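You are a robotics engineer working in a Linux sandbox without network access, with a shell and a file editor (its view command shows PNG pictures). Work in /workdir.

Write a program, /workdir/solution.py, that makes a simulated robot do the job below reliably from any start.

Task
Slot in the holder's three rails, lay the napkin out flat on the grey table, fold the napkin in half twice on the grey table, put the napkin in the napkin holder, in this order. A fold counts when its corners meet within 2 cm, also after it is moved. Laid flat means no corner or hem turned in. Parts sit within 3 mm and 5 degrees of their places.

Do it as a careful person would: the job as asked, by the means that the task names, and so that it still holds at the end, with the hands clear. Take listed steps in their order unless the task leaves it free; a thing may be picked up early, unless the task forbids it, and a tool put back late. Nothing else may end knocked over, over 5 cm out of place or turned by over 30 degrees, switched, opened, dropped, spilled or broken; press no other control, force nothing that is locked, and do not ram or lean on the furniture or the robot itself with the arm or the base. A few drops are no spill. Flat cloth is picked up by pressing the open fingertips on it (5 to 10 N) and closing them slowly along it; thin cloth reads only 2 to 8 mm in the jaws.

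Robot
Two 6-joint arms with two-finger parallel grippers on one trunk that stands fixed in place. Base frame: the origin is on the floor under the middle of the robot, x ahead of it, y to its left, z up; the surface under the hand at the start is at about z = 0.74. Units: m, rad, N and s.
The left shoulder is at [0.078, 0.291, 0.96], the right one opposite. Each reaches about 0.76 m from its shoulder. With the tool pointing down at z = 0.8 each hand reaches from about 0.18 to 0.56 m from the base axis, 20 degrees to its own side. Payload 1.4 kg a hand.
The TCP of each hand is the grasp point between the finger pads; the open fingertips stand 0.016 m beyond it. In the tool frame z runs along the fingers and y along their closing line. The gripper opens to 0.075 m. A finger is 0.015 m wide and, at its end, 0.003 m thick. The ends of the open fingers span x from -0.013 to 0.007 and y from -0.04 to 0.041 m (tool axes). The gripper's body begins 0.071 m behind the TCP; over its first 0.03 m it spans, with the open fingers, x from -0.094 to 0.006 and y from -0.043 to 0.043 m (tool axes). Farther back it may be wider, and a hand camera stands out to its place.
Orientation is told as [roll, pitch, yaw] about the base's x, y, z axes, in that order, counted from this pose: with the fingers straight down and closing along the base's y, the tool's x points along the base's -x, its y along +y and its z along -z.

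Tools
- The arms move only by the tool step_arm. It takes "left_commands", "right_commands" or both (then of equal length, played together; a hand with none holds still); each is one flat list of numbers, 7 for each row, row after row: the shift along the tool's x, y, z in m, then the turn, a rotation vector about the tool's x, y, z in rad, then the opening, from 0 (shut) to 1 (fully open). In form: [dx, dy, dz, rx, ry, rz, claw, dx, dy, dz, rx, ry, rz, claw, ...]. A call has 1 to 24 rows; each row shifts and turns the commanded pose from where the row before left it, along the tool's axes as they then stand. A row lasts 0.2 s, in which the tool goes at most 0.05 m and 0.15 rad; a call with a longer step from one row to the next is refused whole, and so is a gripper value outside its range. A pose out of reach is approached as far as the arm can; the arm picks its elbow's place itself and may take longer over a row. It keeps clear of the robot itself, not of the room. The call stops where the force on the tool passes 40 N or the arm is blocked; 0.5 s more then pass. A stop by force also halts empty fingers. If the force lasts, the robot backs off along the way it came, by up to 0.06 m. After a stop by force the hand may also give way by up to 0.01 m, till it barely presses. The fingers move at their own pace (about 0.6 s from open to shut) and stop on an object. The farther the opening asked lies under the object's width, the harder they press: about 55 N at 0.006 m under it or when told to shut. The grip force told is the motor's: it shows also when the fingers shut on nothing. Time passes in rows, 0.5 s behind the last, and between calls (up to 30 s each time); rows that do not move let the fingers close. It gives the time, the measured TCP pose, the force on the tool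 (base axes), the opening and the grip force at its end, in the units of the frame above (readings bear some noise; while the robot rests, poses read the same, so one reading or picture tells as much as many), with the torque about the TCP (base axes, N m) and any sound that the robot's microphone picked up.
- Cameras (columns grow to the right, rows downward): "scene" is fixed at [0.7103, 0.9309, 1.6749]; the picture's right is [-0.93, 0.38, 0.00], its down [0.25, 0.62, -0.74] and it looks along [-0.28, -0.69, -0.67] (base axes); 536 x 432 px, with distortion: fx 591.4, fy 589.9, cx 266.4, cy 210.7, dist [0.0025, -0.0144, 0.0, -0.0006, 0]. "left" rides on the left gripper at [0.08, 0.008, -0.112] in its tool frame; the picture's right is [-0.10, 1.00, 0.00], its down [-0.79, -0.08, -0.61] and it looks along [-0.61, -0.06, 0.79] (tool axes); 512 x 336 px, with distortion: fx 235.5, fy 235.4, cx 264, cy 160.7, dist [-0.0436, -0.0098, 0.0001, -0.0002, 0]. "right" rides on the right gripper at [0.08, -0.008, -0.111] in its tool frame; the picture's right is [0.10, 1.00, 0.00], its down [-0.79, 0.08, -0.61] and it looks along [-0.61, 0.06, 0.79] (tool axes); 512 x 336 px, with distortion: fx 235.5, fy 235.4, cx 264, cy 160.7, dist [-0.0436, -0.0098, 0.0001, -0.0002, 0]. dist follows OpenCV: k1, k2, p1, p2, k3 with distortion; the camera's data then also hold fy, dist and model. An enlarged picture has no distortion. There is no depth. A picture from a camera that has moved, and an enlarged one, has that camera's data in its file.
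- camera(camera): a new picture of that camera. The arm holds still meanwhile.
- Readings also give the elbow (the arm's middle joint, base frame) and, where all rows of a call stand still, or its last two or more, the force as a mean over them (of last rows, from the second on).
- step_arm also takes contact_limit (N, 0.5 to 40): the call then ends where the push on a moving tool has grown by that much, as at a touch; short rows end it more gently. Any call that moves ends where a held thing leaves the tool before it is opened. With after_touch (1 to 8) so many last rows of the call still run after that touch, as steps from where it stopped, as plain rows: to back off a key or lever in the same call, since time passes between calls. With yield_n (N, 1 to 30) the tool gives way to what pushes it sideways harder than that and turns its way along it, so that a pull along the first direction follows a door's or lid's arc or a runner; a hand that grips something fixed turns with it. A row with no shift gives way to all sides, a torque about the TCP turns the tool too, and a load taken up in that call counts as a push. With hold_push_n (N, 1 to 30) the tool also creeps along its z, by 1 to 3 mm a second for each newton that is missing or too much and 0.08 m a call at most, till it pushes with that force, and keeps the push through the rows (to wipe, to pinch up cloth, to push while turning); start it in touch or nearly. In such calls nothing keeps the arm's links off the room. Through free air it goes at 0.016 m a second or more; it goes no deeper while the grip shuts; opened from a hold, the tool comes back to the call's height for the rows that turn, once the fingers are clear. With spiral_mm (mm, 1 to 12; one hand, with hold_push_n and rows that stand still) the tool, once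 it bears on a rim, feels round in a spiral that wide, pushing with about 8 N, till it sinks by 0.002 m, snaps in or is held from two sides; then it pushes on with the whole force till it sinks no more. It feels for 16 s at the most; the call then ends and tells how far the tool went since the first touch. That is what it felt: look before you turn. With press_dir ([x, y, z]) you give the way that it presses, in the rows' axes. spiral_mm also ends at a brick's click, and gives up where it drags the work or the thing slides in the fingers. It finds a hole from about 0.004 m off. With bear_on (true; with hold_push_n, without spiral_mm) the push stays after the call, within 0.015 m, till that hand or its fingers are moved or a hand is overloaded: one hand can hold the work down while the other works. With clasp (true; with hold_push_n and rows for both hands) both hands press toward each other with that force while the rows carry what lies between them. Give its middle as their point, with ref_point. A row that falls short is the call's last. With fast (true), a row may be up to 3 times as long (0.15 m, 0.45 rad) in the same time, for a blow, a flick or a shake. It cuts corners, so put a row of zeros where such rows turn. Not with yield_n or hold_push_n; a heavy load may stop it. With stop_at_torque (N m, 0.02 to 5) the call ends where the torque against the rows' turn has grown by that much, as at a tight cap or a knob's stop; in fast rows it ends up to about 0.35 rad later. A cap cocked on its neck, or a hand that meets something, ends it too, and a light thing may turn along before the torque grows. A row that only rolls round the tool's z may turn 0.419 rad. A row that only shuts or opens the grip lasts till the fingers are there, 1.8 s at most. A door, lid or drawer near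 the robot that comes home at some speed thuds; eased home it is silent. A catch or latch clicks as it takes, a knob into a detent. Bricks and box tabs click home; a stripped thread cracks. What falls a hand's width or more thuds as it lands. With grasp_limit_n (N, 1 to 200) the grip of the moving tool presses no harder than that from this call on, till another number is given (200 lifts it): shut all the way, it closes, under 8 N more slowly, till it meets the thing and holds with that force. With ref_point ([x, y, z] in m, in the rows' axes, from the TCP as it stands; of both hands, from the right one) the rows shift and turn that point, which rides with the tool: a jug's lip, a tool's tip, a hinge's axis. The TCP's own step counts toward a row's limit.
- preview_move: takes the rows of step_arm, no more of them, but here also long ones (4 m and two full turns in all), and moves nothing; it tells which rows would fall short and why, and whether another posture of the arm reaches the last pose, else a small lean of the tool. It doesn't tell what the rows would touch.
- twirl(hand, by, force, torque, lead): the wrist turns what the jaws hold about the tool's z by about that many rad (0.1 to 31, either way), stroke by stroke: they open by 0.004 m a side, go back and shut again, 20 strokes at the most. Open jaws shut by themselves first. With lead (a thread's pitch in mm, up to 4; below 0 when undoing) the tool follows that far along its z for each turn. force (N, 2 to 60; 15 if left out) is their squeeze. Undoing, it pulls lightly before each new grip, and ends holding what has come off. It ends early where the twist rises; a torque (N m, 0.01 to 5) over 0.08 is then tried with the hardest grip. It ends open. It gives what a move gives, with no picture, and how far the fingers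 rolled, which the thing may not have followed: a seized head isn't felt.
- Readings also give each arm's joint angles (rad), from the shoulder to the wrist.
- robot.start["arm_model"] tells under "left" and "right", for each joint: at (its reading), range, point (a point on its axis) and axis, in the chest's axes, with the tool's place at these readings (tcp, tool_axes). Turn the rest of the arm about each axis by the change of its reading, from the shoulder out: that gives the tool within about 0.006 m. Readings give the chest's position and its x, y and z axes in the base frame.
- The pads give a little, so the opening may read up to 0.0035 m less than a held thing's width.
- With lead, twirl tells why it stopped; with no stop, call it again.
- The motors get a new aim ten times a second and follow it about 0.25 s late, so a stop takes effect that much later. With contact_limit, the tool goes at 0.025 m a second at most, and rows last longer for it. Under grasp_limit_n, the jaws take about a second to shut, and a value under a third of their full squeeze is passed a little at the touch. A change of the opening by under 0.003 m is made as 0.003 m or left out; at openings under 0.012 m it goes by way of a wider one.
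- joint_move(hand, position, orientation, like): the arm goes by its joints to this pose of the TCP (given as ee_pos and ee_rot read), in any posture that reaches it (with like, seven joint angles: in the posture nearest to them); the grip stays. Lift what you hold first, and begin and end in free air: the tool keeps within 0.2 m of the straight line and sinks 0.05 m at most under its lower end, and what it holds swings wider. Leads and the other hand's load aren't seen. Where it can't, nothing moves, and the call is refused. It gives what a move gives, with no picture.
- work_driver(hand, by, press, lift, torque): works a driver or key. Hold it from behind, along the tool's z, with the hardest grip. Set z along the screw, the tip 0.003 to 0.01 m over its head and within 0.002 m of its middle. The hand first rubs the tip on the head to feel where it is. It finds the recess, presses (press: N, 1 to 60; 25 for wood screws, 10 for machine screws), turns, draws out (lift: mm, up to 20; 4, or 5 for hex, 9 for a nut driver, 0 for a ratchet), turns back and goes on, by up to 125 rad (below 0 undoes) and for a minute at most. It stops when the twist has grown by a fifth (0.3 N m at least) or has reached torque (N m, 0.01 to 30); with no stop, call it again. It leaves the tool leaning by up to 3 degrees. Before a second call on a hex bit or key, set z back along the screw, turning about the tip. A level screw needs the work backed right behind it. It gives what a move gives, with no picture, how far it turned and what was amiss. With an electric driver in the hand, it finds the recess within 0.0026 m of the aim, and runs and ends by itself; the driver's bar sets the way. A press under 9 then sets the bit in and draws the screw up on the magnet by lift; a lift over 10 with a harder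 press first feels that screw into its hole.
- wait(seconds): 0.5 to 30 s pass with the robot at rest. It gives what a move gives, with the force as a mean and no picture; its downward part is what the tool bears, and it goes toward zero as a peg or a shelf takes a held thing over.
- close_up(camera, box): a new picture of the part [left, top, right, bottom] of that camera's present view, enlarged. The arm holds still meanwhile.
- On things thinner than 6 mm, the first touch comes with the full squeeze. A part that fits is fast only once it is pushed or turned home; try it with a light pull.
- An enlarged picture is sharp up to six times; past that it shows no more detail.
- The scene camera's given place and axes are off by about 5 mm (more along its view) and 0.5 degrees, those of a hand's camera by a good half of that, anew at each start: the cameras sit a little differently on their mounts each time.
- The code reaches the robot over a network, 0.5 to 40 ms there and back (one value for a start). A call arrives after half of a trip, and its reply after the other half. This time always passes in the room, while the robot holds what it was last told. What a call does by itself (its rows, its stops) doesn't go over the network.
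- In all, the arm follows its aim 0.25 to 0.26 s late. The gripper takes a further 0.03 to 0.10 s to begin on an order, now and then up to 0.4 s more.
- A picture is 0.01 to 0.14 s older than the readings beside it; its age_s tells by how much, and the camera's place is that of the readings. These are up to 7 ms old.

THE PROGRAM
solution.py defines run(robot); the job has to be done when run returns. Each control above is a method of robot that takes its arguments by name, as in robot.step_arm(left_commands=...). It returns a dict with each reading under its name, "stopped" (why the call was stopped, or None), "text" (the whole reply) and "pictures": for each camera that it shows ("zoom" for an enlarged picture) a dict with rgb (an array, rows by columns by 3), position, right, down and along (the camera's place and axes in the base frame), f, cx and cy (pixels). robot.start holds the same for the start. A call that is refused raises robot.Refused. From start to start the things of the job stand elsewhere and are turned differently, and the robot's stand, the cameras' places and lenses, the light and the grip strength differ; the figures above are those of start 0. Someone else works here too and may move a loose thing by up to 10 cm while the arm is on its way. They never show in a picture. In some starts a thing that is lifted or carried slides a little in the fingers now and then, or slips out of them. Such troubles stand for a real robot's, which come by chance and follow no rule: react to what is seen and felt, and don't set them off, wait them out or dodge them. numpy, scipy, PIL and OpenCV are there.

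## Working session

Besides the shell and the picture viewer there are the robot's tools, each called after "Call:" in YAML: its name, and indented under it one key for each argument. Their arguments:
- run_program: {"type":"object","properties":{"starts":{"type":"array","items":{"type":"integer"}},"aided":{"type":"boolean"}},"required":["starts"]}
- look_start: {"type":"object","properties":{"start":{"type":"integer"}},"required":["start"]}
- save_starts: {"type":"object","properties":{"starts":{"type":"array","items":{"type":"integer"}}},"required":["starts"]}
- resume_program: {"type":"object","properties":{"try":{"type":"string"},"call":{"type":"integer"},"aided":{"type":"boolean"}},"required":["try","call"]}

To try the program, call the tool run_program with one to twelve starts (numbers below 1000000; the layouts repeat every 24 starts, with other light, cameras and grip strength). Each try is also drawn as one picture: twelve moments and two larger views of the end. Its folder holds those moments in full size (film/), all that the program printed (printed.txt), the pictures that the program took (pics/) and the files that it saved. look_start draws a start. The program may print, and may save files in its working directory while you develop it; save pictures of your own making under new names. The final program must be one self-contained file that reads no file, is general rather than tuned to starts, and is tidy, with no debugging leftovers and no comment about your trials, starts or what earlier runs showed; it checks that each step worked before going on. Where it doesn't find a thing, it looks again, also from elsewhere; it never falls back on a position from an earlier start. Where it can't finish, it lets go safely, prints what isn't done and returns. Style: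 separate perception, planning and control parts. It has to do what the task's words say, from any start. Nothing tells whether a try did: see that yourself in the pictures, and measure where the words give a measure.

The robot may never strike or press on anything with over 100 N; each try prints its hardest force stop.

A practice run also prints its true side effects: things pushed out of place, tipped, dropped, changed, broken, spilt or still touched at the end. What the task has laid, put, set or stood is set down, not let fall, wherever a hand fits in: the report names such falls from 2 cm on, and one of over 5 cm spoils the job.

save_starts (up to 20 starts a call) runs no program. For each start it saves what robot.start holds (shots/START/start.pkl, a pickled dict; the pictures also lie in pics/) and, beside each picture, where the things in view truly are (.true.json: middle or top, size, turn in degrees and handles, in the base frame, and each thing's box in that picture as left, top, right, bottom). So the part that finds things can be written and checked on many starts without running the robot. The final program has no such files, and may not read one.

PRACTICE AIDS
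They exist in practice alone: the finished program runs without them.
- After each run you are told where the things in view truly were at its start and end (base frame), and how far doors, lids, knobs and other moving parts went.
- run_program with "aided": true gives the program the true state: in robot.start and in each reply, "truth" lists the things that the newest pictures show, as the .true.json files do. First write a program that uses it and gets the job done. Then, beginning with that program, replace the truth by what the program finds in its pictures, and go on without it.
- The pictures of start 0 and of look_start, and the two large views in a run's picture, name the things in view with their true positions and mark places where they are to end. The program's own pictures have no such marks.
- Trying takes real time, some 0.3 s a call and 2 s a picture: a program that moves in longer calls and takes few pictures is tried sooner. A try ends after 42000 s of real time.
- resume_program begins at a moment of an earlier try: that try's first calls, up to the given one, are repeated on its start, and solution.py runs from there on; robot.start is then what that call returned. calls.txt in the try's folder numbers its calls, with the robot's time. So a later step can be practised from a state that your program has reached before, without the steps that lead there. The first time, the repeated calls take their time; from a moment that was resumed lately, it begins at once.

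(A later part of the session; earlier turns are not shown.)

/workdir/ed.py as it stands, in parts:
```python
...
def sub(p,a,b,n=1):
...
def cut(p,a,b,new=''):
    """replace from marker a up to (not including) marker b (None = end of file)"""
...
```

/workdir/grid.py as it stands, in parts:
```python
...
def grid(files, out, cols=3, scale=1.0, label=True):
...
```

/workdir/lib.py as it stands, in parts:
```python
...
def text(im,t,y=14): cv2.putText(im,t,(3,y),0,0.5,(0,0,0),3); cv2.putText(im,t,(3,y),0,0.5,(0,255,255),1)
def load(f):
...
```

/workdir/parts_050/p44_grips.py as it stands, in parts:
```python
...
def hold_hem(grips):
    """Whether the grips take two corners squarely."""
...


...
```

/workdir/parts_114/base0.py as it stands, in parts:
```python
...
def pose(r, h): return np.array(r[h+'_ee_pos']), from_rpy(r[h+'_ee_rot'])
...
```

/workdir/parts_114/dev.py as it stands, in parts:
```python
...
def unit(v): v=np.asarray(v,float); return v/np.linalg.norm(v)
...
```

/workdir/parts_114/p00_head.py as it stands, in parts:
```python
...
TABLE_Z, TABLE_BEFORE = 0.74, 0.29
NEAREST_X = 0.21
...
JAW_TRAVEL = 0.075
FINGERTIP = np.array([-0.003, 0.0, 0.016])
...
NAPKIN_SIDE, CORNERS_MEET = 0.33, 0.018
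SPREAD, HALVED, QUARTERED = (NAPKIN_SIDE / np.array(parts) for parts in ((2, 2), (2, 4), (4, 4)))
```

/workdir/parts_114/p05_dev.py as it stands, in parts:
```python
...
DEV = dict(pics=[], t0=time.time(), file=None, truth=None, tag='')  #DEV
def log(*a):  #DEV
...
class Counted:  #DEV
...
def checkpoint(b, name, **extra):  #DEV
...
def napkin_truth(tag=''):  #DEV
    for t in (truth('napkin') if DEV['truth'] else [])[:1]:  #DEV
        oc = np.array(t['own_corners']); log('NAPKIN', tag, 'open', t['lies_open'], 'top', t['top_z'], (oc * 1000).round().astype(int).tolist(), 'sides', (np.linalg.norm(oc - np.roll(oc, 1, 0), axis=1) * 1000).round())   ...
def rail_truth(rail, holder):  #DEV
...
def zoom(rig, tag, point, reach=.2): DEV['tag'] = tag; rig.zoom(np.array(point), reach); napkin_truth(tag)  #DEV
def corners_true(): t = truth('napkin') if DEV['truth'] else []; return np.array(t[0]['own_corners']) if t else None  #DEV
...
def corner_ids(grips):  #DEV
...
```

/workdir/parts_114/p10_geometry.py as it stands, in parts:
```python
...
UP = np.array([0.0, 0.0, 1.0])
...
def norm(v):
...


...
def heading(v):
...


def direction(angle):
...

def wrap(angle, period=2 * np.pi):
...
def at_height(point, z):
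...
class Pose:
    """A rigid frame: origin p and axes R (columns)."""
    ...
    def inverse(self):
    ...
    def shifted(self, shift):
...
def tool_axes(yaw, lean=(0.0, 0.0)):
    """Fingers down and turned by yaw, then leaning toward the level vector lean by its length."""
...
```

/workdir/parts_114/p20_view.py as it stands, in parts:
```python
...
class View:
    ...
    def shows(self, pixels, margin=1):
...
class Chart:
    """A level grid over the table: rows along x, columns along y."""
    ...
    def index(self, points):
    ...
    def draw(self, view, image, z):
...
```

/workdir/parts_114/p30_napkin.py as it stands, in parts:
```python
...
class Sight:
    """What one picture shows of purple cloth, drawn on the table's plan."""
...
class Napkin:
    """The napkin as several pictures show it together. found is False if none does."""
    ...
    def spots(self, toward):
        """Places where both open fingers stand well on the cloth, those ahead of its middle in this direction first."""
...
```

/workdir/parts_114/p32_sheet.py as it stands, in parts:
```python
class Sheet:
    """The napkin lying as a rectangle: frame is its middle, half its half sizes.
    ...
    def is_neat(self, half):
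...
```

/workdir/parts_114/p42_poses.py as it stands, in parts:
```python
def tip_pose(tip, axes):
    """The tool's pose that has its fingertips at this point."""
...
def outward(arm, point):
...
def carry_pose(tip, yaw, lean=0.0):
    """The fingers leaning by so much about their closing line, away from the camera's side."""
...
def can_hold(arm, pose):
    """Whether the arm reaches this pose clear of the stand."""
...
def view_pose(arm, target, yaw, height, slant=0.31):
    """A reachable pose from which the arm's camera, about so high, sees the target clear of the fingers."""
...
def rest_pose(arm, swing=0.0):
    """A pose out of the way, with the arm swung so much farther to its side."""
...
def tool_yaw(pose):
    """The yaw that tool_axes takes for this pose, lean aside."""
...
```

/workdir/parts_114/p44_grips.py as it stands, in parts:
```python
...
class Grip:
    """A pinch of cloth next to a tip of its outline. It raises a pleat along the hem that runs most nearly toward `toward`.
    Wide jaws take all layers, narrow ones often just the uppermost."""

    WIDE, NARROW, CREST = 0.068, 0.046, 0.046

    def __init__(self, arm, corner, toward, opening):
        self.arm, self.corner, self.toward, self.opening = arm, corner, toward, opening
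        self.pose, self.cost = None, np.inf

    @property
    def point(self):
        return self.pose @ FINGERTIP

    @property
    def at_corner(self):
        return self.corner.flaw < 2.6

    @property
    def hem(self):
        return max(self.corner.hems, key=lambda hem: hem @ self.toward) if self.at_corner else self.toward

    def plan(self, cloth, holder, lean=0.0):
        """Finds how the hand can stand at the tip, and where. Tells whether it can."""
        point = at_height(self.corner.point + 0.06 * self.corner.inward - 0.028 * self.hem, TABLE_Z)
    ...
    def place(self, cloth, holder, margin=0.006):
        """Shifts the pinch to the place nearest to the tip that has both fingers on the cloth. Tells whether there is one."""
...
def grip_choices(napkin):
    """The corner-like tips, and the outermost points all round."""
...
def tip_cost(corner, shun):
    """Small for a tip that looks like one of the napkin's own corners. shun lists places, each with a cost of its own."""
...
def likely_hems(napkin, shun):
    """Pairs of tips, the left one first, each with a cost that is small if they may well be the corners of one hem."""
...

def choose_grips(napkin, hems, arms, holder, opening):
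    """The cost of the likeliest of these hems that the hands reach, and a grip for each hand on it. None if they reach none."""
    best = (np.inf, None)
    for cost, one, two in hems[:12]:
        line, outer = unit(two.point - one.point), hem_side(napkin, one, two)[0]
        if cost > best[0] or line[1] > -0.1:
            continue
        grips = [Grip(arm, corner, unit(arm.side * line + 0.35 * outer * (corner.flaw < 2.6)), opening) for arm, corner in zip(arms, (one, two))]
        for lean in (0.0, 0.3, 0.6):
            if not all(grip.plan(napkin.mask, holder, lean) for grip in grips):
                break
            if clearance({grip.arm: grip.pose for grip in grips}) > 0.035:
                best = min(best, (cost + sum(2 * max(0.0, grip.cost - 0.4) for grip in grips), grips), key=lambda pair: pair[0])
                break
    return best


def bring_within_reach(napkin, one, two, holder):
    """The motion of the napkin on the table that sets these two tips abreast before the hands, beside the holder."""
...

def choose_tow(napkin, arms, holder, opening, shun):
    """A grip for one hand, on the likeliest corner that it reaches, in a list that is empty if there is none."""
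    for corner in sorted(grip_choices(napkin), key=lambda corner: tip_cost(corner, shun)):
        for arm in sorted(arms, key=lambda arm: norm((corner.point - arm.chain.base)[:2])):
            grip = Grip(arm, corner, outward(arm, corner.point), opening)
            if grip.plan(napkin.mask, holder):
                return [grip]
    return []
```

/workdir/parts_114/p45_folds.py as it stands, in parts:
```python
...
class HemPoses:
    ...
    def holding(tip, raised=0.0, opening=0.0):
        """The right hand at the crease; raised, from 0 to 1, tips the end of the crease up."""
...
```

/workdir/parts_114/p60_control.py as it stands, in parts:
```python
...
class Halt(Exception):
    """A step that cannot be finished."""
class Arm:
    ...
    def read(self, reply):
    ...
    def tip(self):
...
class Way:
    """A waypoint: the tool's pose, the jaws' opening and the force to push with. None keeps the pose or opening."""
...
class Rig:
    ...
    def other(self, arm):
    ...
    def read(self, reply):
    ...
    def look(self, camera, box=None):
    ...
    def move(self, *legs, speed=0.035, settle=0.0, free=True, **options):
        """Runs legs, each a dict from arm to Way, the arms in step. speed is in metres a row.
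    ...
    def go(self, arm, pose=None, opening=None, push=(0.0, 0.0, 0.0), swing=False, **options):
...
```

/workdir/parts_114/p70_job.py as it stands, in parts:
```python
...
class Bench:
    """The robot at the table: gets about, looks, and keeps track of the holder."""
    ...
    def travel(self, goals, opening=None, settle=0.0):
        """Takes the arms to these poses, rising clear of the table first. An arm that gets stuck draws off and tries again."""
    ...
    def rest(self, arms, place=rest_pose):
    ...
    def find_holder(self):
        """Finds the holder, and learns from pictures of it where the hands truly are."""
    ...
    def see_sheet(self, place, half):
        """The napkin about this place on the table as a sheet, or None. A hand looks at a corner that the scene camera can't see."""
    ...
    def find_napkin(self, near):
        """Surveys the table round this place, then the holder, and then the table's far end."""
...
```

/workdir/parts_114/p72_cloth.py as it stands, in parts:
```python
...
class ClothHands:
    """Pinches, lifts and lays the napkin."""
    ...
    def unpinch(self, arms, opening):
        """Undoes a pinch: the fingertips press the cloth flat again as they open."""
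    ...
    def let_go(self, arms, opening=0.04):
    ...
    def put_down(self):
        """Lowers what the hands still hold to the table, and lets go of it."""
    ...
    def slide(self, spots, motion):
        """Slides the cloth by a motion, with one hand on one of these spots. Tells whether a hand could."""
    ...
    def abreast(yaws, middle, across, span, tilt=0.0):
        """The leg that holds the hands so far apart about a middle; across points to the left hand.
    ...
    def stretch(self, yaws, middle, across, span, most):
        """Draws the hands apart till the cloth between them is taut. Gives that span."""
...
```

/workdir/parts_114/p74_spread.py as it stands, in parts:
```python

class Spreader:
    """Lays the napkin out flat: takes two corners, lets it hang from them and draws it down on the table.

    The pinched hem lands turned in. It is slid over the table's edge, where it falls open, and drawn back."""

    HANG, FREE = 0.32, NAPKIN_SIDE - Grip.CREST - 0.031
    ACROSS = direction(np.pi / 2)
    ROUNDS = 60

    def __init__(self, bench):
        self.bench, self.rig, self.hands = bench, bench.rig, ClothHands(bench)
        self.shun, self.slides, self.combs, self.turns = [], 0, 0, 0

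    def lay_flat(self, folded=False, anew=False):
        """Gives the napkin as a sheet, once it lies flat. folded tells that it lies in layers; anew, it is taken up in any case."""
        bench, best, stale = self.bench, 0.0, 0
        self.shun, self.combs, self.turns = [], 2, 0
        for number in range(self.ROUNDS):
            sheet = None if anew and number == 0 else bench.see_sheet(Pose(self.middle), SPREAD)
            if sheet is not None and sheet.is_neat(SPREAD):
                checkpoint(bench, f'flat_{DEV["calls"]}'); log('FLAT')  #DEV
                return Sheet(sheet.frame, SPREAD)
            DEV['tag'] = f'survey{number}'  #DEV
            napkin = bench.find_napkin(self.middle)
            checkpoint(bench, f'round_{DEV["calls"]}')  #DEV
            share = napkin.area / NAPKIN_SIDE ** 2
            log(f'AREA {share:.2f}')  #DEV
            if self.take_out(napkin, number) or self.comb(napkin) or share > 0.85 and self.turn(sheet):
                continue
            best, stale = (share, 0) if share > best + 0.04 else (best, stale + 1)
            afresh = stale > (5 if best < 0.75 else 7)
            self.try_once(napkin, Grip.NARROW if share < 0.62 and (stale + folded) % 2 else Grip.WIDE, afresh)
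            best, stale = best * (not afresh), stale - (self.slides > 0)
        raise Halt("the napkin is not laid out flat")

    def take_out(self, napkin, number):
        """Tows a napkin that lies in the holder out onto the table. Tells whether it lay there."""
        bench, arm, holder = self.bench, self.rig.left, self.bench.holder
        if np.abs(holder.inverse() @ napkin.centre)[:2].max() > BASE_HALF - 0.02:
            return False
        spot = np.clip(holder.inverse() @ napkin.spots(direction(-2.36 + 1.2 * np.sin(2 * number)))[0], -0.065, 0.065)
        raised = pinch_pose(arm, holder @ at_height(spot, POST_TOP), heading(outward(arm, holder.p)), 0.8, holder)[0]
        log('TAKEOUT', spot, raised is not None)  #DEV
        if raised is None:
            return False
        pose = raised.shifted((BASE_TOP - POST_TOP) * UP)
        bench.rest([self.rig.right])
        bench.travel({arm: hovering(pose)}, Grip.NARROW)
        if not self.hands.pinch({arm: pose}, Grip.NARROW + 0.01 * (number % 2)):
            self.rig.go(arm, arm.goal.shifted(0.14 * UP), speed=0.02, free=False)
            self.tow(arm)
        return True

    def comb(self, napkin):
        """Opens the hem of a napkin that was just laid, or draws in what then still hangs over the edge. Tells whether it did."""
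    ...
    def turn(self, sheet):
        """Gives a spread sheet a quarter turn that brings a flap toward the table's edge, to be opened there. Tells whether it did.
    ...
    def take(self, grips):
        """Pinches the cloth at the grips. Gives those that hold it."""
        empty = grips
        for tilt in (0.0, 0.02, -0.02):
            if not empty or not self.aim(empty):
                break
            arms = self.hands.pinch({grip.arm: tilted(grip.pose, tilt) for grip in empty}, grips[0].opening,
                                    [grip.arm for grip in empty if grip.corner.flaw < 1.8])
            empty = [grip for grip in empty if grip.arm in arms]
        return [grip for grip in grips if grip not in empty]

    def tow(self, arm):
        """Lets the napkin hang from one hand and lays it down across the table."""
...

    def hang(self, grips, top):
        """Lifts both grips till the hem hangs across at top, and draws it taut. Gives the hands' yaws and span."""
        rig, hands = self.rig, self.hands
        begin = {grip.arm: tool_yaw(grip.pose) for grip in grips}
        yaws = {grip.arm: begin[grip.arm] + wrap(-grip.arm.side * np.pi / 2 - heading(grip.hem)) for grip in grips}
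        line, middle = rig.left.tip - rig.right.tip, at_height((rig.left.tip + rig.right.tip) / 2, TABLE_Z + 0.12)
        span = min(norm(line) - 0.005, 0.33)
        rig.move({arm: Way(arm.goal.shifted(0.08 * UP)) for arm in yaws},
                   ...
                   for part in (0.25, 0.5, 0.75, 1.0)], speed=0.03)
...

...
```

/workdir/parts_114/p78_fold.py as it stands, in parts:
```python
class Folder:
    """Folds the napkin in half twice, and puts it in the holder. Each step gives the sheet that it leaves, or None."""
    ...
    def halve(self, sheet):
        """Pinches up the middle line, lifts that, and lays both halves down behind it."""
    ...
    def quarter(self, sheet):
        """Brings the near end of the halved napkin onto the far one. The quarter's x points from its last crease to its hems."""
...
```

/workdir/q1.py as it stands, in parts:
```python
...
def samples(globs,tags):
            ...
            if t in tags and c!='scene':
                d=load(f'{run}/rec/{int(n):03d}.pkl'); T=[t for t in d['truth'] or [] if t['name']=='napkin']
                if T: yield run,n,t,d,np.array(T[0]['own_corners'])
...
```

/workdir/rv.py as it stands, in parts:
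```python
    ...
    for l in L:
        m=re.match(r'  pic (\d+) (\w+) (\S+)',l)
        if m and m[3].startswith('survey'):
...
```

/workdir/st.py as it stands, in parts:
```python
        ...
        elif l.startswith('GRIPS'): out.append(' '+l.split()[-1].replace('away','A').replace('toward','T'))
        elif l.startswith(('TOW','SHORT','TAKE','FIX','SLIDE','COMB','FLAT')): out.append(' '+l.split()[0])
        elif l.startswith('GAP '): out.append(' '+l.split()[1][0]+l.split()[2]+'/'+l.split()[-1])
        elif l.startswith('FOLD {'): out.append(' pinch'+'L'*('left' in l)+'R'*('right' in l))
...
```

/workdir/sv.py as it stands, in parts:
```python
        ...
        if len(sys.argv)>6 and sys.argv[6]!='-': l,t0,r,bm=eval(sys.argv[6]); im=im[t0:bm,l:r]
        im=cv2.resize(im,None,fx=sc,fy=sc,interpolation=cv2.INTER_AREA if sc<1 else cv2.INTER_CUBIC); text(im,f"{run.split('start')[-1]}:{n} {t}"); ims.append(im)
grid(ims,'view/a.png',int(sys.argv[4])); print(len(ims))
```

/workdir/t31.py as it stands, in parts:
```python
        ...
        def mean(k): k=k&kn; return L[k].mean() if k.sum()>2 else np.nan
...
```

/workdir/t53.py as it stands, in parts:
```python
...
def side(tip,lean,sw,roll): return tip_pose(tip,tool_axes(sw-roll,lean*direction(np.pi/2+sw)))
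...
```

```bash
cd /workdir && grep -h "EXP\|ERROR\|watchdog\|UNREACH\|TEXT\|Error" runs/116_*/log.txt | grep -v "EXP aim" | cut -c1-150 | tr -s ' '; for d in runs/116_*; do grep "t=" $d/log.txt | tail -1 | cut -c1-30; done
```

```text
EXP end0 [ 0.4795 -0.1426 0.9625] corners [[56, -1, -393], [-16, 11, -300], [8, -23, 31], [-21, -57, -229]]
EXP caught 0.0313 [26.0, -3.0, 26.0]
EXP tri span 0.328 [[-23, 227, -18], [-55, -6, -209], [23, -113, 22], [-56, 59, -52]]
EXP laid [[261, 65, 289], [229, -168, 98], [307, -275, 329], [228, -103, 255]]
 TEXT left hand out of reach, approached as far as the arm can: row 1 (row 1: the arm would meet the other arm; short by 0.005 m and 0.0 rad)
EXP end0 [ 0.4978 -0.1375 0.9663] corners [[-14, 73, -260], [22, 3, -17], [-100, 11, -238], [51, 2, -373]]
EXP caught 0.0 [21.0, -9.0, 18.0]
 TEXT stopped in row 3 (right hand): the held thing left the tool; the commanded pose is now the measured one
EXP end0 [ 0.4921 -0.1388 1.0808] corners [[0, 31, -211], [55, -15, -254], [-3, 6, 13], [10, 39, -87]]
EXP caught 0.0018 [29.0, 2.0, 10.0]
EXP tri span 0.204 [[-46, -16, -150], [12, 109, -4], [-3, -88, 4], [9, -7, -3]]
EXP laid [[242, -116, 152], [300, 9, 298], [285, -188, 306], [297, -107, 299]]
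 TEXT left hand out of reach, approached as far as the arm can: row 1 (row 1: the arm would meet the other arm; short by 0.021 m and 0.017 rad)
EXP end0 None corners [[-12, 8, -238], [53, 32, -240], [-18, 0, -21], [10, 21, 27]]
EXP end0 [ 0.5008 -0.137 1.0825] corners [[54, 84, -289], [0, -40, -208], [6, -12, 2], [-31, 74, -221]]
EXP caught 0.0014 [31.0, 10.0, -4.0]
EXP tri span 0.243 [[-2, 154, -11], [21, -68, -218], [15, -125, -10], [-91, 4, -145]]
EXP laid [[281, 34, 297], [304, -188, 90], [298, -245, 298], [192, -116, 163]]
 TEXT left hand out of reach, approached as far as the arm can: row 3 (row 3: the arm would meet the other arm; short by 0.004 m and 0.0 rad)
EXP end0 [ 0.4044 -0.1618 1.0132] corners [[1, -9, -241], [8, -10, -18], [12, 52, -236], [-48, 37, -354]]
EXP caught 0.0 [19.0, -7.0, 7.0]
EXP end0 [ 0.4413 -0.1522 1.0091] corners [[-11, 66, -173], [-9, -57, -321], [33, -14, -244], [-7, 8, -42]]
EXP caught 0.0007 [22.0, -10.0, 37.0]
EXP tri span 0.257 [[64, -40, -180], [-18, 149, -36], [-2, 43, -146], [-6, -96, -28]]
 TEXT stopped in row 17 (left hand): the force on the tool passed its limit at 41 N (the readings are from after the stop); the commanded pose is n
 TEXT right hand out of reach, approached as far as the arm can: row 5 (row 5: joint 4 at its end (1 is at the shoulder); short by 0.029 m and 0.03
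EXP end0 [ 0.4311 -0.1548 1.0256] corners [[-56, 40, -344], [54, 60, -189], [40, -5, -49], [31, -6, -273]]
EXP caught 0.0018 [43.0, -12.0, -38.0]
EXP tri span 0.274 [[0, 190, 7], [-2, -31, -172], [10, -123, -79], [5, -5, -220]]
EXP laid [[283, 55, 313], [281, -166, 134], [293, -258, 227], [288, -140, 86]]
 TEXT left hand out of reach, approached as far as the arm can: row 1 (row 1: the arm would meet the other arm; short by 0.016 m and 0.017 rad)
 TEXT left hand out of reach, approached as far as the arm can: row 1 (row 1: the arm would meet the other arm; short by 0.012 m and 0.017 rad)
EXP end0 [ 0.4959 -0.1388 0.9519] corners [[-27, 24, -258], [60, -28, -380], [29, 12, -257], [-13, 30, -16]]
EXP caught 0.0 [21.0, 5.0, 12.0]
EXP end0 None corners [[-4, 18, -85], [31, 13, -216], [-8, 27, -24], [-4, -7, -134]]
EXP end0 [ 0.4875 -0.1405 1.0292] corners [[30, 17, -32], [31, 24, -59], [-65, 13, -224], [45, -41, -285]]
EXP caught 0.001 [8.0, -28.0, 25.0]
EXP tri span 0.236 [[8, -131, -95], [9, -120, -71], [24, 92, -148], [8, 136, -43]]
EXP laid [[294, -250, 213], [295, -239, 237], [310, -27, 160], [294, 17, 265]]
 TEXT left hand out of reach, approached as far as the arm can: row 1 (row 1: the arm would meet the other arm; short by 0.004 m and 0.0 rad)
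EXP end0 [ 0.4849 -0.1414 1.0365] corners [[-3, 24, -149], [43, -28, -287], [4, -41, -257], [-19, 37, -47]]
EXP caught 0.0 [18.0, -2.0, 25.0]
 TEXT stopped in row 18 (right hand): the held thing left the tool; the commanded pose is now the measured one
EXP end0 None corners [[-51, -17, -185], [15, 63, -211], [-1, -28, -135], [8, -23, -70]]
EXP end0 [ 0.4314 -0.1546 1.0784] corners [[35, 13, -138], [-13, 47, -63], [-3, 41, -249], [-41, 21, -293]]
EXP caught 0.0018 [-10.0, 25.0, 10.0]
EXP tri span 0.232 [[13, 21, -126], [-1, -6, -23], [6, 22, -251], [-3, 150, -5]]
EXP laid [[302, -101, 184], [288, -128, 287], [295, -100, 59], [286, 28, 305]]
EXP end0 [ 0.3962 -0.1635 1.0353] corners [[-66, -2, -354], [-73, -32, -166], [-6, -55, -39], [14, 4, -295]]
EXP caught 0.0016 [39.0, 5.0, -5.0]
EXP tri span 0.28 [[6, 161, -14], [-81, -115, -122], [1, -74, -93], [2, 54, -194]]
EXP laid [[293, 19, 295], [206, -257, 187], [288, -216, 216], [289, -88, 115]]
 TEXT left hand out of reach, approached as far as the arm can: row 1 (row 1: the arm would meet the other arm; short by 0.005 m and 0.0 rad)
 TEXT left hand out of reach, approached as far as the arm can: row 1 (row 1: the arm would meet the other arm; short by 0.019 m and 0.017 rad)
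 TEXT left hand out of reach, approached as far as the arm can: row 1 (row 1: the arm would meet the other arm; short by 0.028 m and 0.017 rad)
EXP end0 None corners [[-30, 68, -149], [17, -25, -88], [4, 16, -181], [37, 20, -140]]
    t=322.8 real=668 r n=5 tip
    t=293.8 real=545 l n=5 tip
    t=280.8 real=545 r n=5 tip
    t=279.4 real=552 r n=5 tip
```

```bash
cd /workdir && grep -A14 "EXP caught" runs/116_start179/log.txt | head -16 | cut -c1-230 | tr -s ' '; grep -h "EXP aim" runs/116_*/log.txt | tr -s ' ' | paste - - | head -14;  python sv.py '116_start179,116_start180' left low 6 0.5 0:24
```

```text
EXP caught 0.0313 [26.0, -3.0, 26.0]
 t=102.0 real=161 l n=14 tip=[ 577.9 24.2 1056. ] miss=[-2.5 3.3 3.9] rot=[0.1 0.6 0.9] lag=[-12. 25. -45. 45. 21. -5.] F=[-3.0, -1.6, -1.8] w=0.0205 gf=53.7 
 t=102.0 real=161 r n=14 tip=[ 573.3 -289. 1063.2] miss=[ 2.1 -11.8 -3.2] rot=[-1.8 0.2 -1.6] lag=[-20. 30. -18. 12. 52. -17.] F=[-4.3, 3.6, -0.7] w=0.0018 gf=54.3 
 pic 23 scene z-tri
NAPKIN z-tri open 0.17 top 1.159 [[552, 90, 1042], [520, -143, 851], [598, -250, 1082], [519, -78, 1008]] sides [175. 303. 266. 203.]
EXP tri span 0.328 [[-23, 227, -18], [-55, -6, -209], [23, -113, 22], [-56, 59, -52]]
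 t=107.6 real=176 l n=24 tip=[336.2 28.5 791.6] miss=[-45.8 -1. -39.6] rot=[-0.1 13.6 0.4] lag=[ 8. 23. 4. 16. -15. -14.] F=[-0.8, 1.2, 2.5] w=0.0205 gf=53.6 
 t=107.6 real=176 r n=24 tip=[ 335.1 -299.9 790.2] miss=[-44.8 -1. -38.2] rot=[ 0.1 13.7 0.5] lag=[ 7. 23. -1. 27. -13. -5.] F=[-0.3, -0.1, 2.6] w=0.0018 gf=53.9 
 t=109.0 real=179 l n=4 tip=[291.8 25. 752.7] miss=[-1.4 2.5 -0.7] rot=[0.2 0.3 0.7] lag=[ 5. 14. 4. 5. -19. -12.] F=[-6.0, 4.7, 1.3] w=0.0205 gf=53.2 
 t=109.0 real=179 r n=4 tip=[ 286.3 -301.4 750.6] miss=[4.1 0.5 1.4] rot=[-0.1 -0.3 -0.3] lag=[ 10. 22. -15. 22. -15. -12.] F=[-3.0, -0.7, 2.5] w=0.0018 gf=53.6 
 t=110.1 real=182 r n=3 tip=[ 287.3 -300.4 756.4] miss=[ 3. -0.4 -0.4] rot=[-0.3 -0.1 -0.5] lag=[ 8. -19. -18. 17. -13. -10.] F=[0.0, -1.2, -3.3] w=0.0396 gf=0.1 
 t=111.7 real=184 r n=5 tip=[ 307.8 -299.9 831.5] miss=[-1.2 -0.5 -0.1] rot=[-0.3 1. 0. ] lag=[-10. -14. -24. 28. 5. -16.] F=[0.0, 0.8, -2.1] w=0.0396 gf=0.1 
EXP laid [[261, 65, 289], [229, -168, 98], [307, -275, 329], [228, -103, 255]]
 t=113.6 real=188 r n=7 tip=[ 443.2 -174.7 944.6] miss=[ 3. -1.4 4.8] rot=[-0.1 -0.4 -0.1] lag=[ 6. 25. -40. 29. -11. 16.] F=[-6.0, -3.8, -2.7] w=0.0734 gf=0.1 
 RESYNC right [ 0. 2. 2. -3. -2. -4.] 114.4 
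--
EXP aim [ 0.4939 -0.1326 0.9112] [8, -3, -34]	EXP aim [ 0.4862 -0.1388 0.9073] [15, 2, -30]
EXP aim [ 0.4844 -0.1862 0.9278] [-5, -6, -37]	EXP aim [ 0.4804 -0.1893 0.9205] [-1, -3, -30]
EXP aim [ 0.4908 -0.1401 0.9128] [14, -21, -30]	EXP aim [ 0.4888 -0.1417 0.9094] [16, -19, -26]
EXP aim [ 0.4893 -0.0883 0.8832] [21, 3, -32]	EXP aim [ 0.4816 -0.0946 0.8771] [29, 9, -26]
EXP aim [ 0.4201 -0.0921 0.8825] [-4, -10, -19]	EXP aim [ 0.4188 -0.0931 0.8842] [-3, -9, -20]
EXP aim [ 0.4449 -0.1482 0.951 ] [41, -13, 26]	EXP aim [ 0.4289 -0.1611 0.9292] [25, -39, -26]
EXP aim [ 0.4074 -0.1487 0.9081] [-36, 12, -39]	EXP aim [ 0.3954 -0.1583 0.8989] [-23, 20, -31]
EXP aim [ 0.5058 -0.1765 0.9267] [-1, -8, -30]	EXP aim [ 0.5029 -0.1788 0.9225] [5, -4, -26]
EXP aim [ 0.4955 -0.1815 0.9448] [-12, -15, -26]	EXP aim [ 0.4887 -0.1869 0.9395] [-5, -11, -20]
EXP aim [ 0.4799 -0.1462 0.915 ] [14, -17, -38]	EXP aim [ 0.4819 -0.1445 0.9019] [13, -19, -25]
EXP aim [ 0.4223 -0.1377 0.8839] [-6, 15, -33]	EXP aim [ 0.4189 -0.1403 0.886 ] [-2, 18, -35]
EXP aim [ 0.3842 -0.1857 0.8836] [2, 7, -38]	EXP aim [ 0.3859 -0.1843 0.8852] [0, 5, -39]Traceback (most recent call last):
  File "/workdir/sv.py", line 11, in <module>
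    if len(sys.argv)>6 and sys.argv[6]!='-': l,t0,r,bm=eval(sys.argv[6]); im=im[t0:bm,l:r]
                                                       ~~~~^^^^^^^^^^^^^
  File "<string>", line 1
    0:24
     ^
SyntaxError: invalid syntax
```

View /workdir/view/a.png

```text
The path /workdir/view/a.png does not exist. Please provide a valid path.
```

```bash
cd /workdir && python sv.py '116_start179,116_start180' left low 6 0.5 - 0:12
```

```text
24
```

View /workdir/view/a.png

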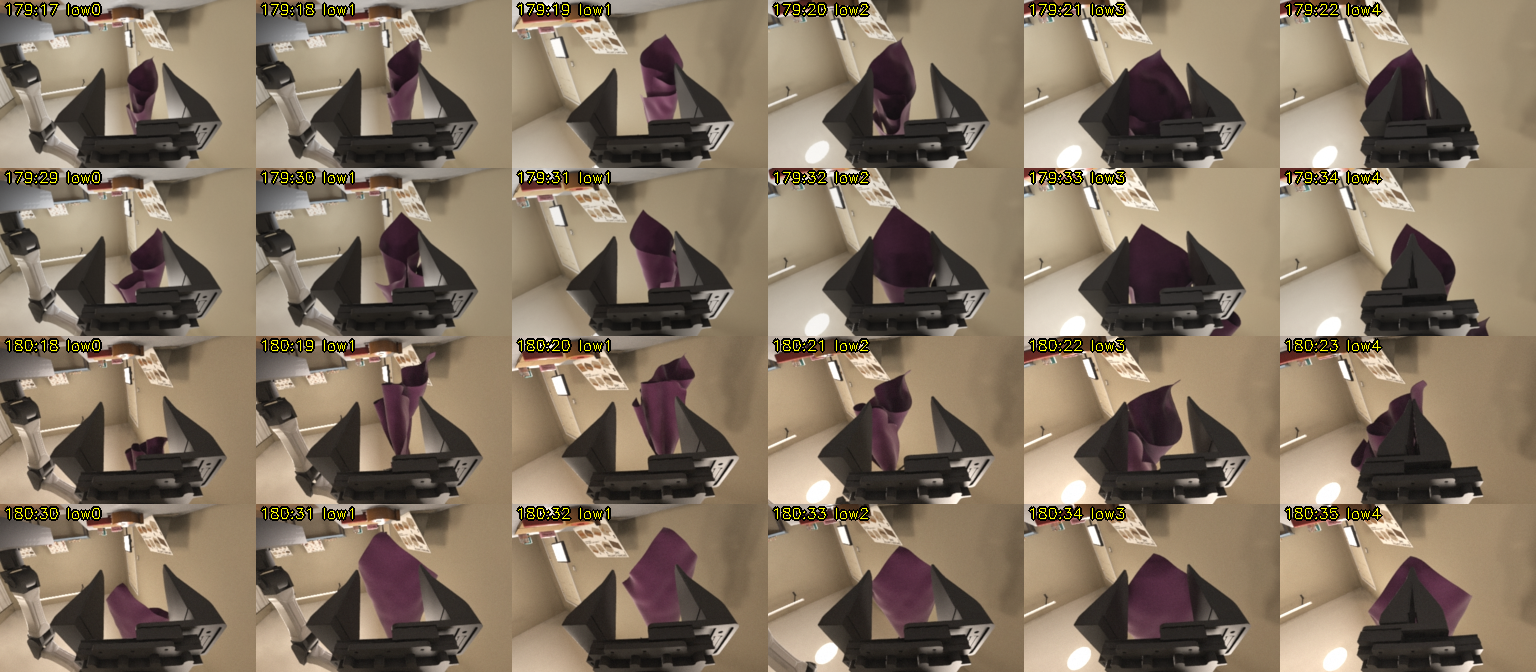

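```bash
cd /workdir && cat > av.py <<'E'
# python av.py globs tag cols [slice]: plan views round the napkin with true corners
from lib import *
import re
ims=[]
for run in sum([sorted(glob.glob('runs/'+g)) for g in sys.argv[1].split(',')],[]):
    L=[m for m in re.findall(r'  pic (\d+) (\w+) (\S+)',open(run+'/log.txt').read()) if any(m[2].startswith(t) for t in sys.argv[2].split(','))]
    for n,cam,t in eval('L[%s]'%(sys.argv[4] if len(sys.argv)>4 else ':')):
        d=load(f'{run}/rec/{int(n):03d}.pkl'); T=[x for x in d['truth'] or [] if x['name']=='napkin']
        if not T: continue
        c=np.array(T[0]['own_corners']); mid=np.array(T[0]['centre']); ch=Chart(mid-.22,mid+.22,.0017)
        im=np.dstack([ch.draw(d['view'],d['view'].rgb[...,k],TABLE_Z+.003) for k in (2,1,0)]); im=np.clip(im*150/np.median(im),0,255).astype(np.uint8)
        for i,p in enumerate(c): q=tuple(int(v) for v in ch.index(p)[::-1]); cv2.circle(im,q,2,(0,255,255),-1); cv2.putText(im,f'{i}:{(p[2]-TABLE_Z)*1000:.0f}',q,0,.4,(0,255,255))
        text(im,f"{run.split('start')[-1]}:{n} {t}"); ims.append(im)
grid(ims,'view/a.png',int(sys.argv[3])); print(len(ims))
E
python av.py '116_*' apex 4
```

```text
7
```

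View /workdir/view/a.png

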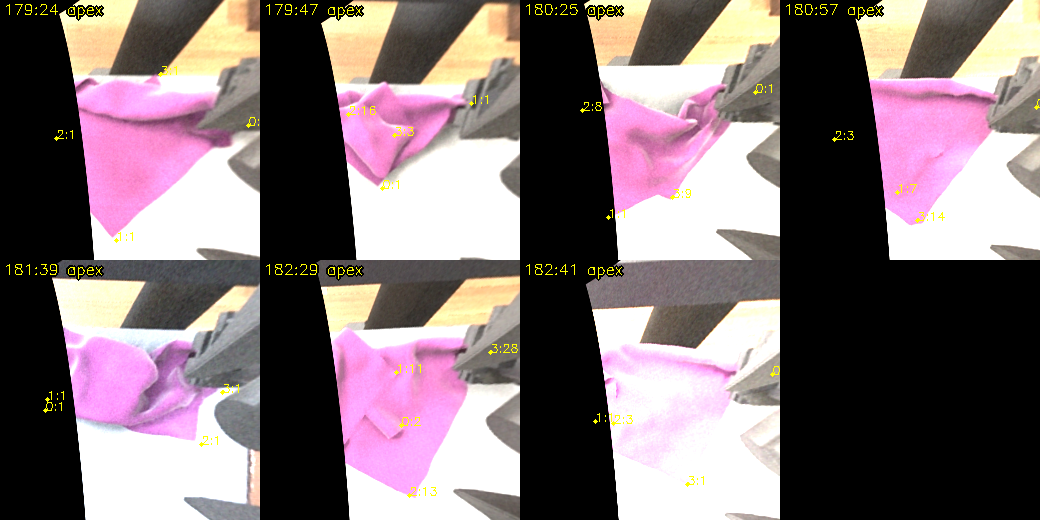

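```bash
cd /workdir && cat ed.py && cat >> parts/p34_hems.py <<'E'


def hanging_tip(view, line, bite=0.026):
    """The point so far in from the lowest tip of cloth that hangs about an upright line, and how wide the cloth shows there.

    The point is taken to lie as far away as the line. None if no cloth shows."""
    parts = ndimage.label(ndimage.binary_opening(view.purple > 0.14, np.ones((3, 3))) & ~view.hidden)[0]
    rows, columns = np.nonzero(parts)
    rays, level = view.rays(np.c_[columns, rows]), unit(at_height(line - view.pose.p, 0.0))
    points = view.pose.p + rays * ((line - view.pose.p) @ level / np.maximum(rays @ level, 1e-3))[:, None]
    near = (np.linalg.norm((points - line)[:, :2], axis=1) < 0.17) & (points[:, 2] > TABLE_Z + 0.03)
    counts = np.bincount(parts[rows, columns][near], minlength=1)
    if counts.max() < 300:
        return None
    points = points[near & (parts[rows, columns] == counts.argmax())]
    ring = points[np.abs(np.linalg.norm(points - points[points[:, 2].argmin()], axis=1) - bite) < 0.002]
    return (ring.mean(axis=0), norm(np.ptp(ring, axis=0))) if len(ring) else None


def crossing(eyes, points):
    """The point that lies nearest to the lines from these eyes through these points."""
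    across = [np.eye(3) - np.outer(unit(point - eye), unit(point - eye)) for eye, point in zip(eyes, points)]
    return np.linalg.lstsq(np.vstack(across), np.concatenate([each @ point for each, point in zip(across, points)]), rcond=None)[0]
E
cat >> parts/p44_grips.py <<'E'


def choose_apex(napkin, arm, held, holder):
    """A grip on the tip that lies a hem's length from the held corner, in a list that is empty if there is none."""
    def spare(corner):
        return abs(norm((corner.point - held)[:2]) - NAPKIN_SIDE + 0.025)

    tips = [corner for corner in grip_choices(napkin) if spare(corner) < 0.12 and corner.point[0] > held[0] + 0.1]
    for corner in sorted(tips, key=lambda corner: tip_cost(corner, []) + 30 * (spare(corner) - corner.point[0])):
        grip = Grip(arm, corner, unit(at_height(held - corner.point, 0.0)), Grip.NARROW)
        if grip.plan(napkin.mask, holder):
            return [grip]
    return []


def dangling(arm, tip, roll):
    """A pose with the fingertips at this high point, rolled by so much, that leans no more than the arm needs."""
    way = outward(arm, tip)
    poses = [tip_pose(tip, tool_axes(heading(way) + roll, lean * way)) for lean in np.arange(0.0, 1.9, 0.1)]
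    return next((more for pose, more in zip(poses, poses[1:]) if can_hold(arm, pose)), poses[-1])


def pointing(point, yaw, back, lean=1.3):
    """A nearly level hand that points at this point from so far back, its fingers side by side."""
    return carry_pose(point - back * direction(yaw), yaw, lean)
E
python - <<'E'
from ed import *
cut('p74','class Spreader:','    def take_out(','''class Spreader:
    """Lays the napkin out flat: takes two corners, lets it hang from them and draws it down on the table.

    The pinched hem lands turned in. It is slid over the table's edge, where it falls open, and drawn back."""

    HANG, FREE = 0.32, NAPKIN_SIDE - Grip.CREST - 0.031
    ACROSS = direction(np.pi / 2)
    CATCH = np.array([0.45, -0.15, TABLE_Z + 0.18])
    ROUNDS = 50

    def __init__(self, bench):
        self.bench, self.rig, self.hands = bench, bench.rig, ClothHands(bench)
        self.shun, self.slides, self.combs, self.turns = [], 0, 0, 0

    def lay_flat(self, folded=False, anew=False):
        """Gives the napkin as a sheet, once it lies flat. folded tells that it lies in layers; anew, it is taken up in any case."""
        bench, best, stale = self.bench, 0.3 * folded, 0
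        self.shun, self.combs, self.turns = [], 2, 0
        for number in range(self.ROUNDS):
            sheet = None if anew and number == 0 else bench.see_sheet(Pose(self.middle), SPREAD)
            if sheet is not None and sheet.is_neat(SPREAD):
                checkpoint(bench, f'flat_{DEV["calls"]}'); log('FLAT')  #DEV
                return Sheet(sheet.frame, SPREAD)
            DEV['tag'] = f'survey{number}'  #DEV
            napkin = bench.find_napkin(self.middle)
            checkpoint(bench, f'round_{DEV["calls"]}')  #DEV
            share = napkin.area / NAPKIN_SIDE ** 2
            log(f'AREA {share:.2f}')  #DEV
            if self.take_out(napkin, number) or self.comb(napkin) or share > 0.85 and self.turn(sheet):
                continue
            if best > 0 and share < 0.6 or stale > (2 if best < 0.88 else 6):
                self.unfurl(napkin)
                best, stale = 0.3, 0
            elif self.take_hem(napkin):
                best, stale = (share, 0) if share > best + 0.04 else (best, stale + 1)
            for arm in self.hands.holding():
                log('TOW')  #DEV
                self.tow(arm)
        raise Halt("the napkin is not laid out flat")

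''')
cut('p74','    def hang(self, grips, top):',None,'''    def hang(self, yaws, top):
        """Lifts both hands and turns them to these yaws, till the hem hangs across at top. Draws it taut, and gives that span."""
        rig, hands = self.rig, self.hands
        begin = {arm: tool_yaw(arm.goal) for arm in yaws}
        line, middle = rig.left.tip - rig.right.tip, at_height((rig.left.tip + rig.right.tip) / 2, TABLE_Z + 0.12)
        span = min(norm(line) - 0.005, 0.33)
        rig.move({arm: Way(arm.goal.shifted(0.08 * UP)) for arm in yaws},
                 *[hands.abreast({arm: begin[arm] + part * (yaws[arm] - begin[arm]) for arm in yaws}, middle + part * (top - middle),
                                 direction(heading(line) + part * wrap(np.pi / 2 - heading(line))), span + part * max(0.0, 0.18 - span))
                   for part in (0.25, 0.5, 0.75, 1.0)], speed=0.03)
        span = hands.stretch(yaws, top, self.ACROSS, max(span, 0.18), 0.4)
        zoom(rig, 'z-hang', top - 0.15 * UP, 0.2); log(f'HANG span {span:.3f} yaws {np.round(list(yaws.values()), 2)}')  #DEV
        return span

    def draw_down(self, yaws, span, stations):
        """Takes both hands through stations: how far before their last one, how high, and the tilt. Tells whether they keep the napkin."""
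        if len(self.hands.holding()) == 2:
            self.rig.move(*[self.hands.abreast(yaws, self.place(self.last + x, height, span + 0.025), self.ACROSS, span, tilt)
                            for x, height, tilt in stations], speed=0.025, free=False)
        return len(self.hands.holding()) == 2

    def lay(self, yaws):
        """Hangs the napkin up between the hands, draws it down on the table toward the robot, and lets go of it."""
        self.shun, self.combs, self.turns = [], 0, 0
        span = self.hang(yaws, self.place(self.last + 0.285, self.HANG))
        descent = np.linspace((self.FREE - 0.03, self.FREE - 0.015, 0.56), (0.0, 0.012, -0.5), 5)
        if self.draw_down(yaws, span, [(0.365, self.FREE + 0.04, 0.8), (0.365, self.FREE + 0.02, 0.8), *descent]):
            self.hands.let_go(list(yaws))

    def take_hem(self, napkin):
        """Takes the napkin up by the likeliest hem and lays it down again. False if it has only slid that hem nearer."""
        bench, holder = self.bench, self.bench.holder
        hems = likely_hems(napkin, self.shun)
        cost, grips = choose_grips(napkin, hems, bench.arms, holder)
        log('  hems', [(round(c, 1), a.point[:2].round(2).tolist(), b.point[:2].round(2).tolist()) for c, a, b in hems[:3]], round(cost, 1))  #DEV
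        if hems and cost > hems[0][0] + 1.2 and self.slides < 2:
            motion = bring_within_reach(napkin, *hems[0][1:], holder)
            if self.hands.slide(napkin.spots(unit(motion @ napkin.centre - napkin.centre)), motion):
                self.shun, self.slides = [(motion @ place, cost) for place, cost in self.shun], self.slides + 1
                return False
        if grips: log('GRIPS', [(g.corner.point[:2].round(3).tolist(), round(g.corner.flaw, 1), round(float(g.cost), 2)) for g in grips], f"toward{'f' * bool(np.cross(grips[1].point - grips[0].point, napkin.centre - grips[0].point)[2] < 0)}{'*' * hold_hem(grips)}:{corner_ids(grips)}")  #DEV
        held, self.slides = self.take(grips), 0
        if len(held) == 2:
            self.lay({grip.arm: grip.yaw for grip in held})
        elif held:
            self.hands.unpinch([held[0].arm], Grip.WIDE)
        return True

    def unfurl(self, napkin):
        """Gets hold of a hem however the napkin lies, and lays it down by that.

        Whatever it hangs from, its lowest point is a corner. Held up by both, its lowest point is a corner next to that one."""
        bench, holder, (left, right) = self.bench, self.bench.holder, self.bench.arms
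        grips = choose_tip(napkin, right, holder, self.shun) or choose_tip(napkin, left, holder, self.shun)
        if not grips:
            raise Halt("the napkin lies out of reach")
        log('GRIPS', [(g.corner.point[:2].round(3).tolist(), round(g.corner.flaw, 1), round(float(g.cost), 2)) for g in grips], f"U:{corner_ids(grips)}")  #DEV
        bench.rest([self.rig.other(grips[0].arm)])
        if not self.take(grips) or grips[0].arm is left:
            return
        self.shun, yaws = [], {arm: -arm.side * np.pi / 2 for arm in bench.arms}
        if not self.catch(left, right) or not self.draw_down(yaws, norm(left.tip - right.tip) - 0.03, self.TRIANGLE):
            return
        self.hands.let_go([right])
        middle = self.place(self.last + 0.17, 0.0) - 0.06 * self.ACROSS
        bench.travel({right: view_pose(right, middle, 1.2, 0.33, 0.4) or rest_pose(right)}, JAW_TRAVEL)
        DEV['tag'] = 'apex'  #DEV
        napkin = Napkin([Sight(self.rig.look(right.name))], bench.keep_out)
        grips = choose_apex(napkin, right, left.tip, holder) if napkin.found else []
        log('APEX', f"{np.linalg.norm(corners_true() - left.tip, axis=1).argmin() if corners_true() is not None else ''}{corner_ids(grips)}")  #DEV
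        if self.take(grips):
            self.lay(yaws | {right: grips[0].yaw})
        else:
            bench.rest([right])
            self.hands.let_go([left])

    def catch(self, arm, giver):
        """The giver holds the napkin high and turns it till its lowest tip shows edge on. Tells whether the arm then takes that tip."""
        rig, top, yaw = self.rig, self.CATCH + 0.37 * UP, heading(outward(arm, self.CATCH))

        def sighting(pose, line):
            rig.go(arm, pose, JAW_TRAVEL, speed=0.025)
            DEV['tag'] = 'low'  #DEV
            view = rig.look(arm.name)
            return view.pose.p, *(hanging_tip(view, line) or (None, np.inf))

        rig.go(giver, giver.goal.shifted(0.1 * UP))
        self.bench.travel({giver: dangling(giver, top, 0.0)})
        self.bench.travel({arm: pointing(self.CATCH, yaw, 0.14)})
        for number, roll in enumerate((0.0, 0.0, 0.7, 1.4, -0.7, -1.4, -0.35, 0.35, 1.05, 0.0, -1.05)):
            rig.go(giver, dangling(giver, top, roll), speed=0.02)
            if giver not in self.hands.holding():
                break
            eye, point, width = sighting(pointing(self.CATCH, yaw, 0.14), top)
            rise = -0.1 if point is None else self.CATCH[2] - point[2]
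            log(f'  tip roll {roll} length {top[2] - self.CATCH[2] + rise:.3f} rise {rise:.3f} width {width:.3f}')  #DEV
            top[2] = np.clip(top[2] + rise, self.CATCH[2] + 0.15, self.CATCH[2] + 0.44)
            if abs(rise) > 0.045 or width > 0.022 + 0.0015 * number:
                continue
            second_eye, second, _ = sighting(pointing(self.CATCH, yaw - 0.6, 0.14), top)
            aim = point if second is None else crossing((eye, second_eye), (point, second))
            if norm(aim - self.CATCH) > 0.13:
                continue
            way = heading(aim - eye)
            near = sighting(pointing(aim, way, 0.06, 1.5), aim)[1]
            aim = near if near is not None and norm(near - aim) < 0.04 else aim
            rig.go(arm, pointing(aim, way, -0.02, 1.5), 0.06, speed=0.015, settle=0.005)
            DEV['tag'] = 'low-in'; rig.look(arm.name)  #DEV
            rig.move({arm: Way(pointing(aim, way, -0.021, 1.5), 0.0)}, {arm: Way()}, speed=0.009, free=False)
            DEV['tag'] = 'low-shut'; rig.look(arm.name); log('CATCH', round(arm.width * 1000, 1), corners_true() is not None and sorted(((arm.pose.inverse() @ corners_true() - FINGERTIP) * 1000).round().astype(int).tolist(), key=norm)[:2])  #DEV
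            if self.hands.HOLDS < arm.width < 0.005:
                return True
            rig.move({arm: Way(opening=0.06)}, {arm: Way(pointing(aim, way, 0.06, 1.5))}, speed=0.025)
        return False
''')
sub('p74','''    CATCH = np''','''    TRIANGLE = ((0.285, HANG, 0.5), (0.365, 0.28, 0.8), (0.245, 0.21, 0.6), (0.165, 0.16, 0.3), (0.08, 0.08, -0.1), (0.0, 0.012, -0.5))
    CATCH = np''')
sub('p74','''    @property
    def middle(self):''','''    @property
    def last(self):
        """How far ahead the hands end when they lay the napkin down."""
        return max(self.bench.holder.p[0] - TABLE_BEFORE + 0.035, NEAREST_X)

    @property
    def middle(self):''')
sub('p74','''        return [grip for grip in grips if grip not in empty]
''','''        if empty: log('TAKE failed')  #DEV
        self.shun += [(grip.corner.point, 1.5) for grip in empty]
        return [grip for grip in grips if grip not in empty]
''')
sub('p44','def choose_grips(napkin, hems, arms, holder, opening):','def choose_grips(napkin, hems, arms, holder):')
sub('p44','and a grip for each hand on it. None if they reach none."""\n    best = (np.inf, None)','and a grip for each hand on it, or no grips."""\n    best = (np.inf, [])')
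sub('p44','(corner.flaw < 2.6)), opening) for arm','(corner.flaw < 2.6)), Grip.WIDE) for arm')
cut('p44','def choose_tow(','def choose_apex(','''def choose_tip(napkin, arm, holder, shun):
    """A grip on the likeliest corner that the arm reaches, in a list that is empty if there is none."""
    for corner in sorted(grip_choices(napkin), key=lambda corner: tip_cost(corner, shun)):
        grip = Grip(arm, corner, outward(arm, corner.point), Grip.NARROW)
        if grip.plan(napkin.mask, holder):
            return [grip]
    return []


''')
E
cat > exp.py <<'E'
@guarded
def run(robot):
    robot=Counted(robot); DEV['limit']=1900; DEV['truth']=robot.start.get('truth')
    b=Bench(robot); b.find_holder(); S=Spreader(b); F=Folder(b); misses=0
    for attempt in range(6):
        sheet=F.halve(S.lay_flat(folded=True,anew=misses==2))
        misses = 0 if sheet else misses % 2 + 1
        log('FOLD1', bool(sheet)); sheet and checkpoint(b, f'half_{DEV["calls"]}')
        sheet = sheet and F.quarter(sheet)
        if not misses: log('FOLD2', bool(sheet))
        F.hands.put_down()
E
python - <<'E'
s=open('/workdir/st.py').read()
s=s.replace("        elif l.startswith('GAP ')","        elif l.startswith(('CATCH','APEX')): out.append(' '+l[0].lower()+''.join(l.split()[1:2]))\n        elif l.startswith('GAP ')")
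s=s.replace("out.append(' '+l.split()[0])\n","out.append(' '+l.split()[0]+('@'+real)*l.startswith('FLAT'))\n",1)
open('/workdir/st.py','w').write(s)
E
python build.py expc.py exp.py; ls *.py | tr '\n' ' ' | sed 's/t[0-9]*\.py //g;s/an[0-9]*\.py //g'
```

```text
import glob
def sub(p,a,b,n=1):
    p=glob.glob(f'/workdir/parts/{p}*.py')[0] if not p.endswith('.py') else p
    s=open(p).read(); assert s.count(a)>=1,(p,a); assert n==0 or s.count(a)==n,(p,a,s.count(a)); open(p,'w').write(s.replace(a,b))
def cut(p,a,b,new=''):
    """replace from marker a up to (not including) marker b (None = end of file)"""
    p=glob.glob(f'/workdir/parts/{p}*.py')[0] if not p.endswith('.py') else p
    s=open(p).read(); i=s.index(a); j=len(s) if b is None else s.index(b,i+1); open(p,'w').write(s[:i]+new+s[j:])
3142 lines
av.py big.py build.py crop.py ds.py dv.py e.py e1.py e2.py e3.py ed.py exp.py exp_comb.py exp_full.py exp_turn.py expc.py f1.py f2.py fc.py fz.py gr.py grid.py hm.py lib.py ly.py mock.py mock2.py none.py pin.py plpv.py q1.py q2.py q3.py q4.py rrv.py sheesolution.py ssv.py v.py zc.py 
```

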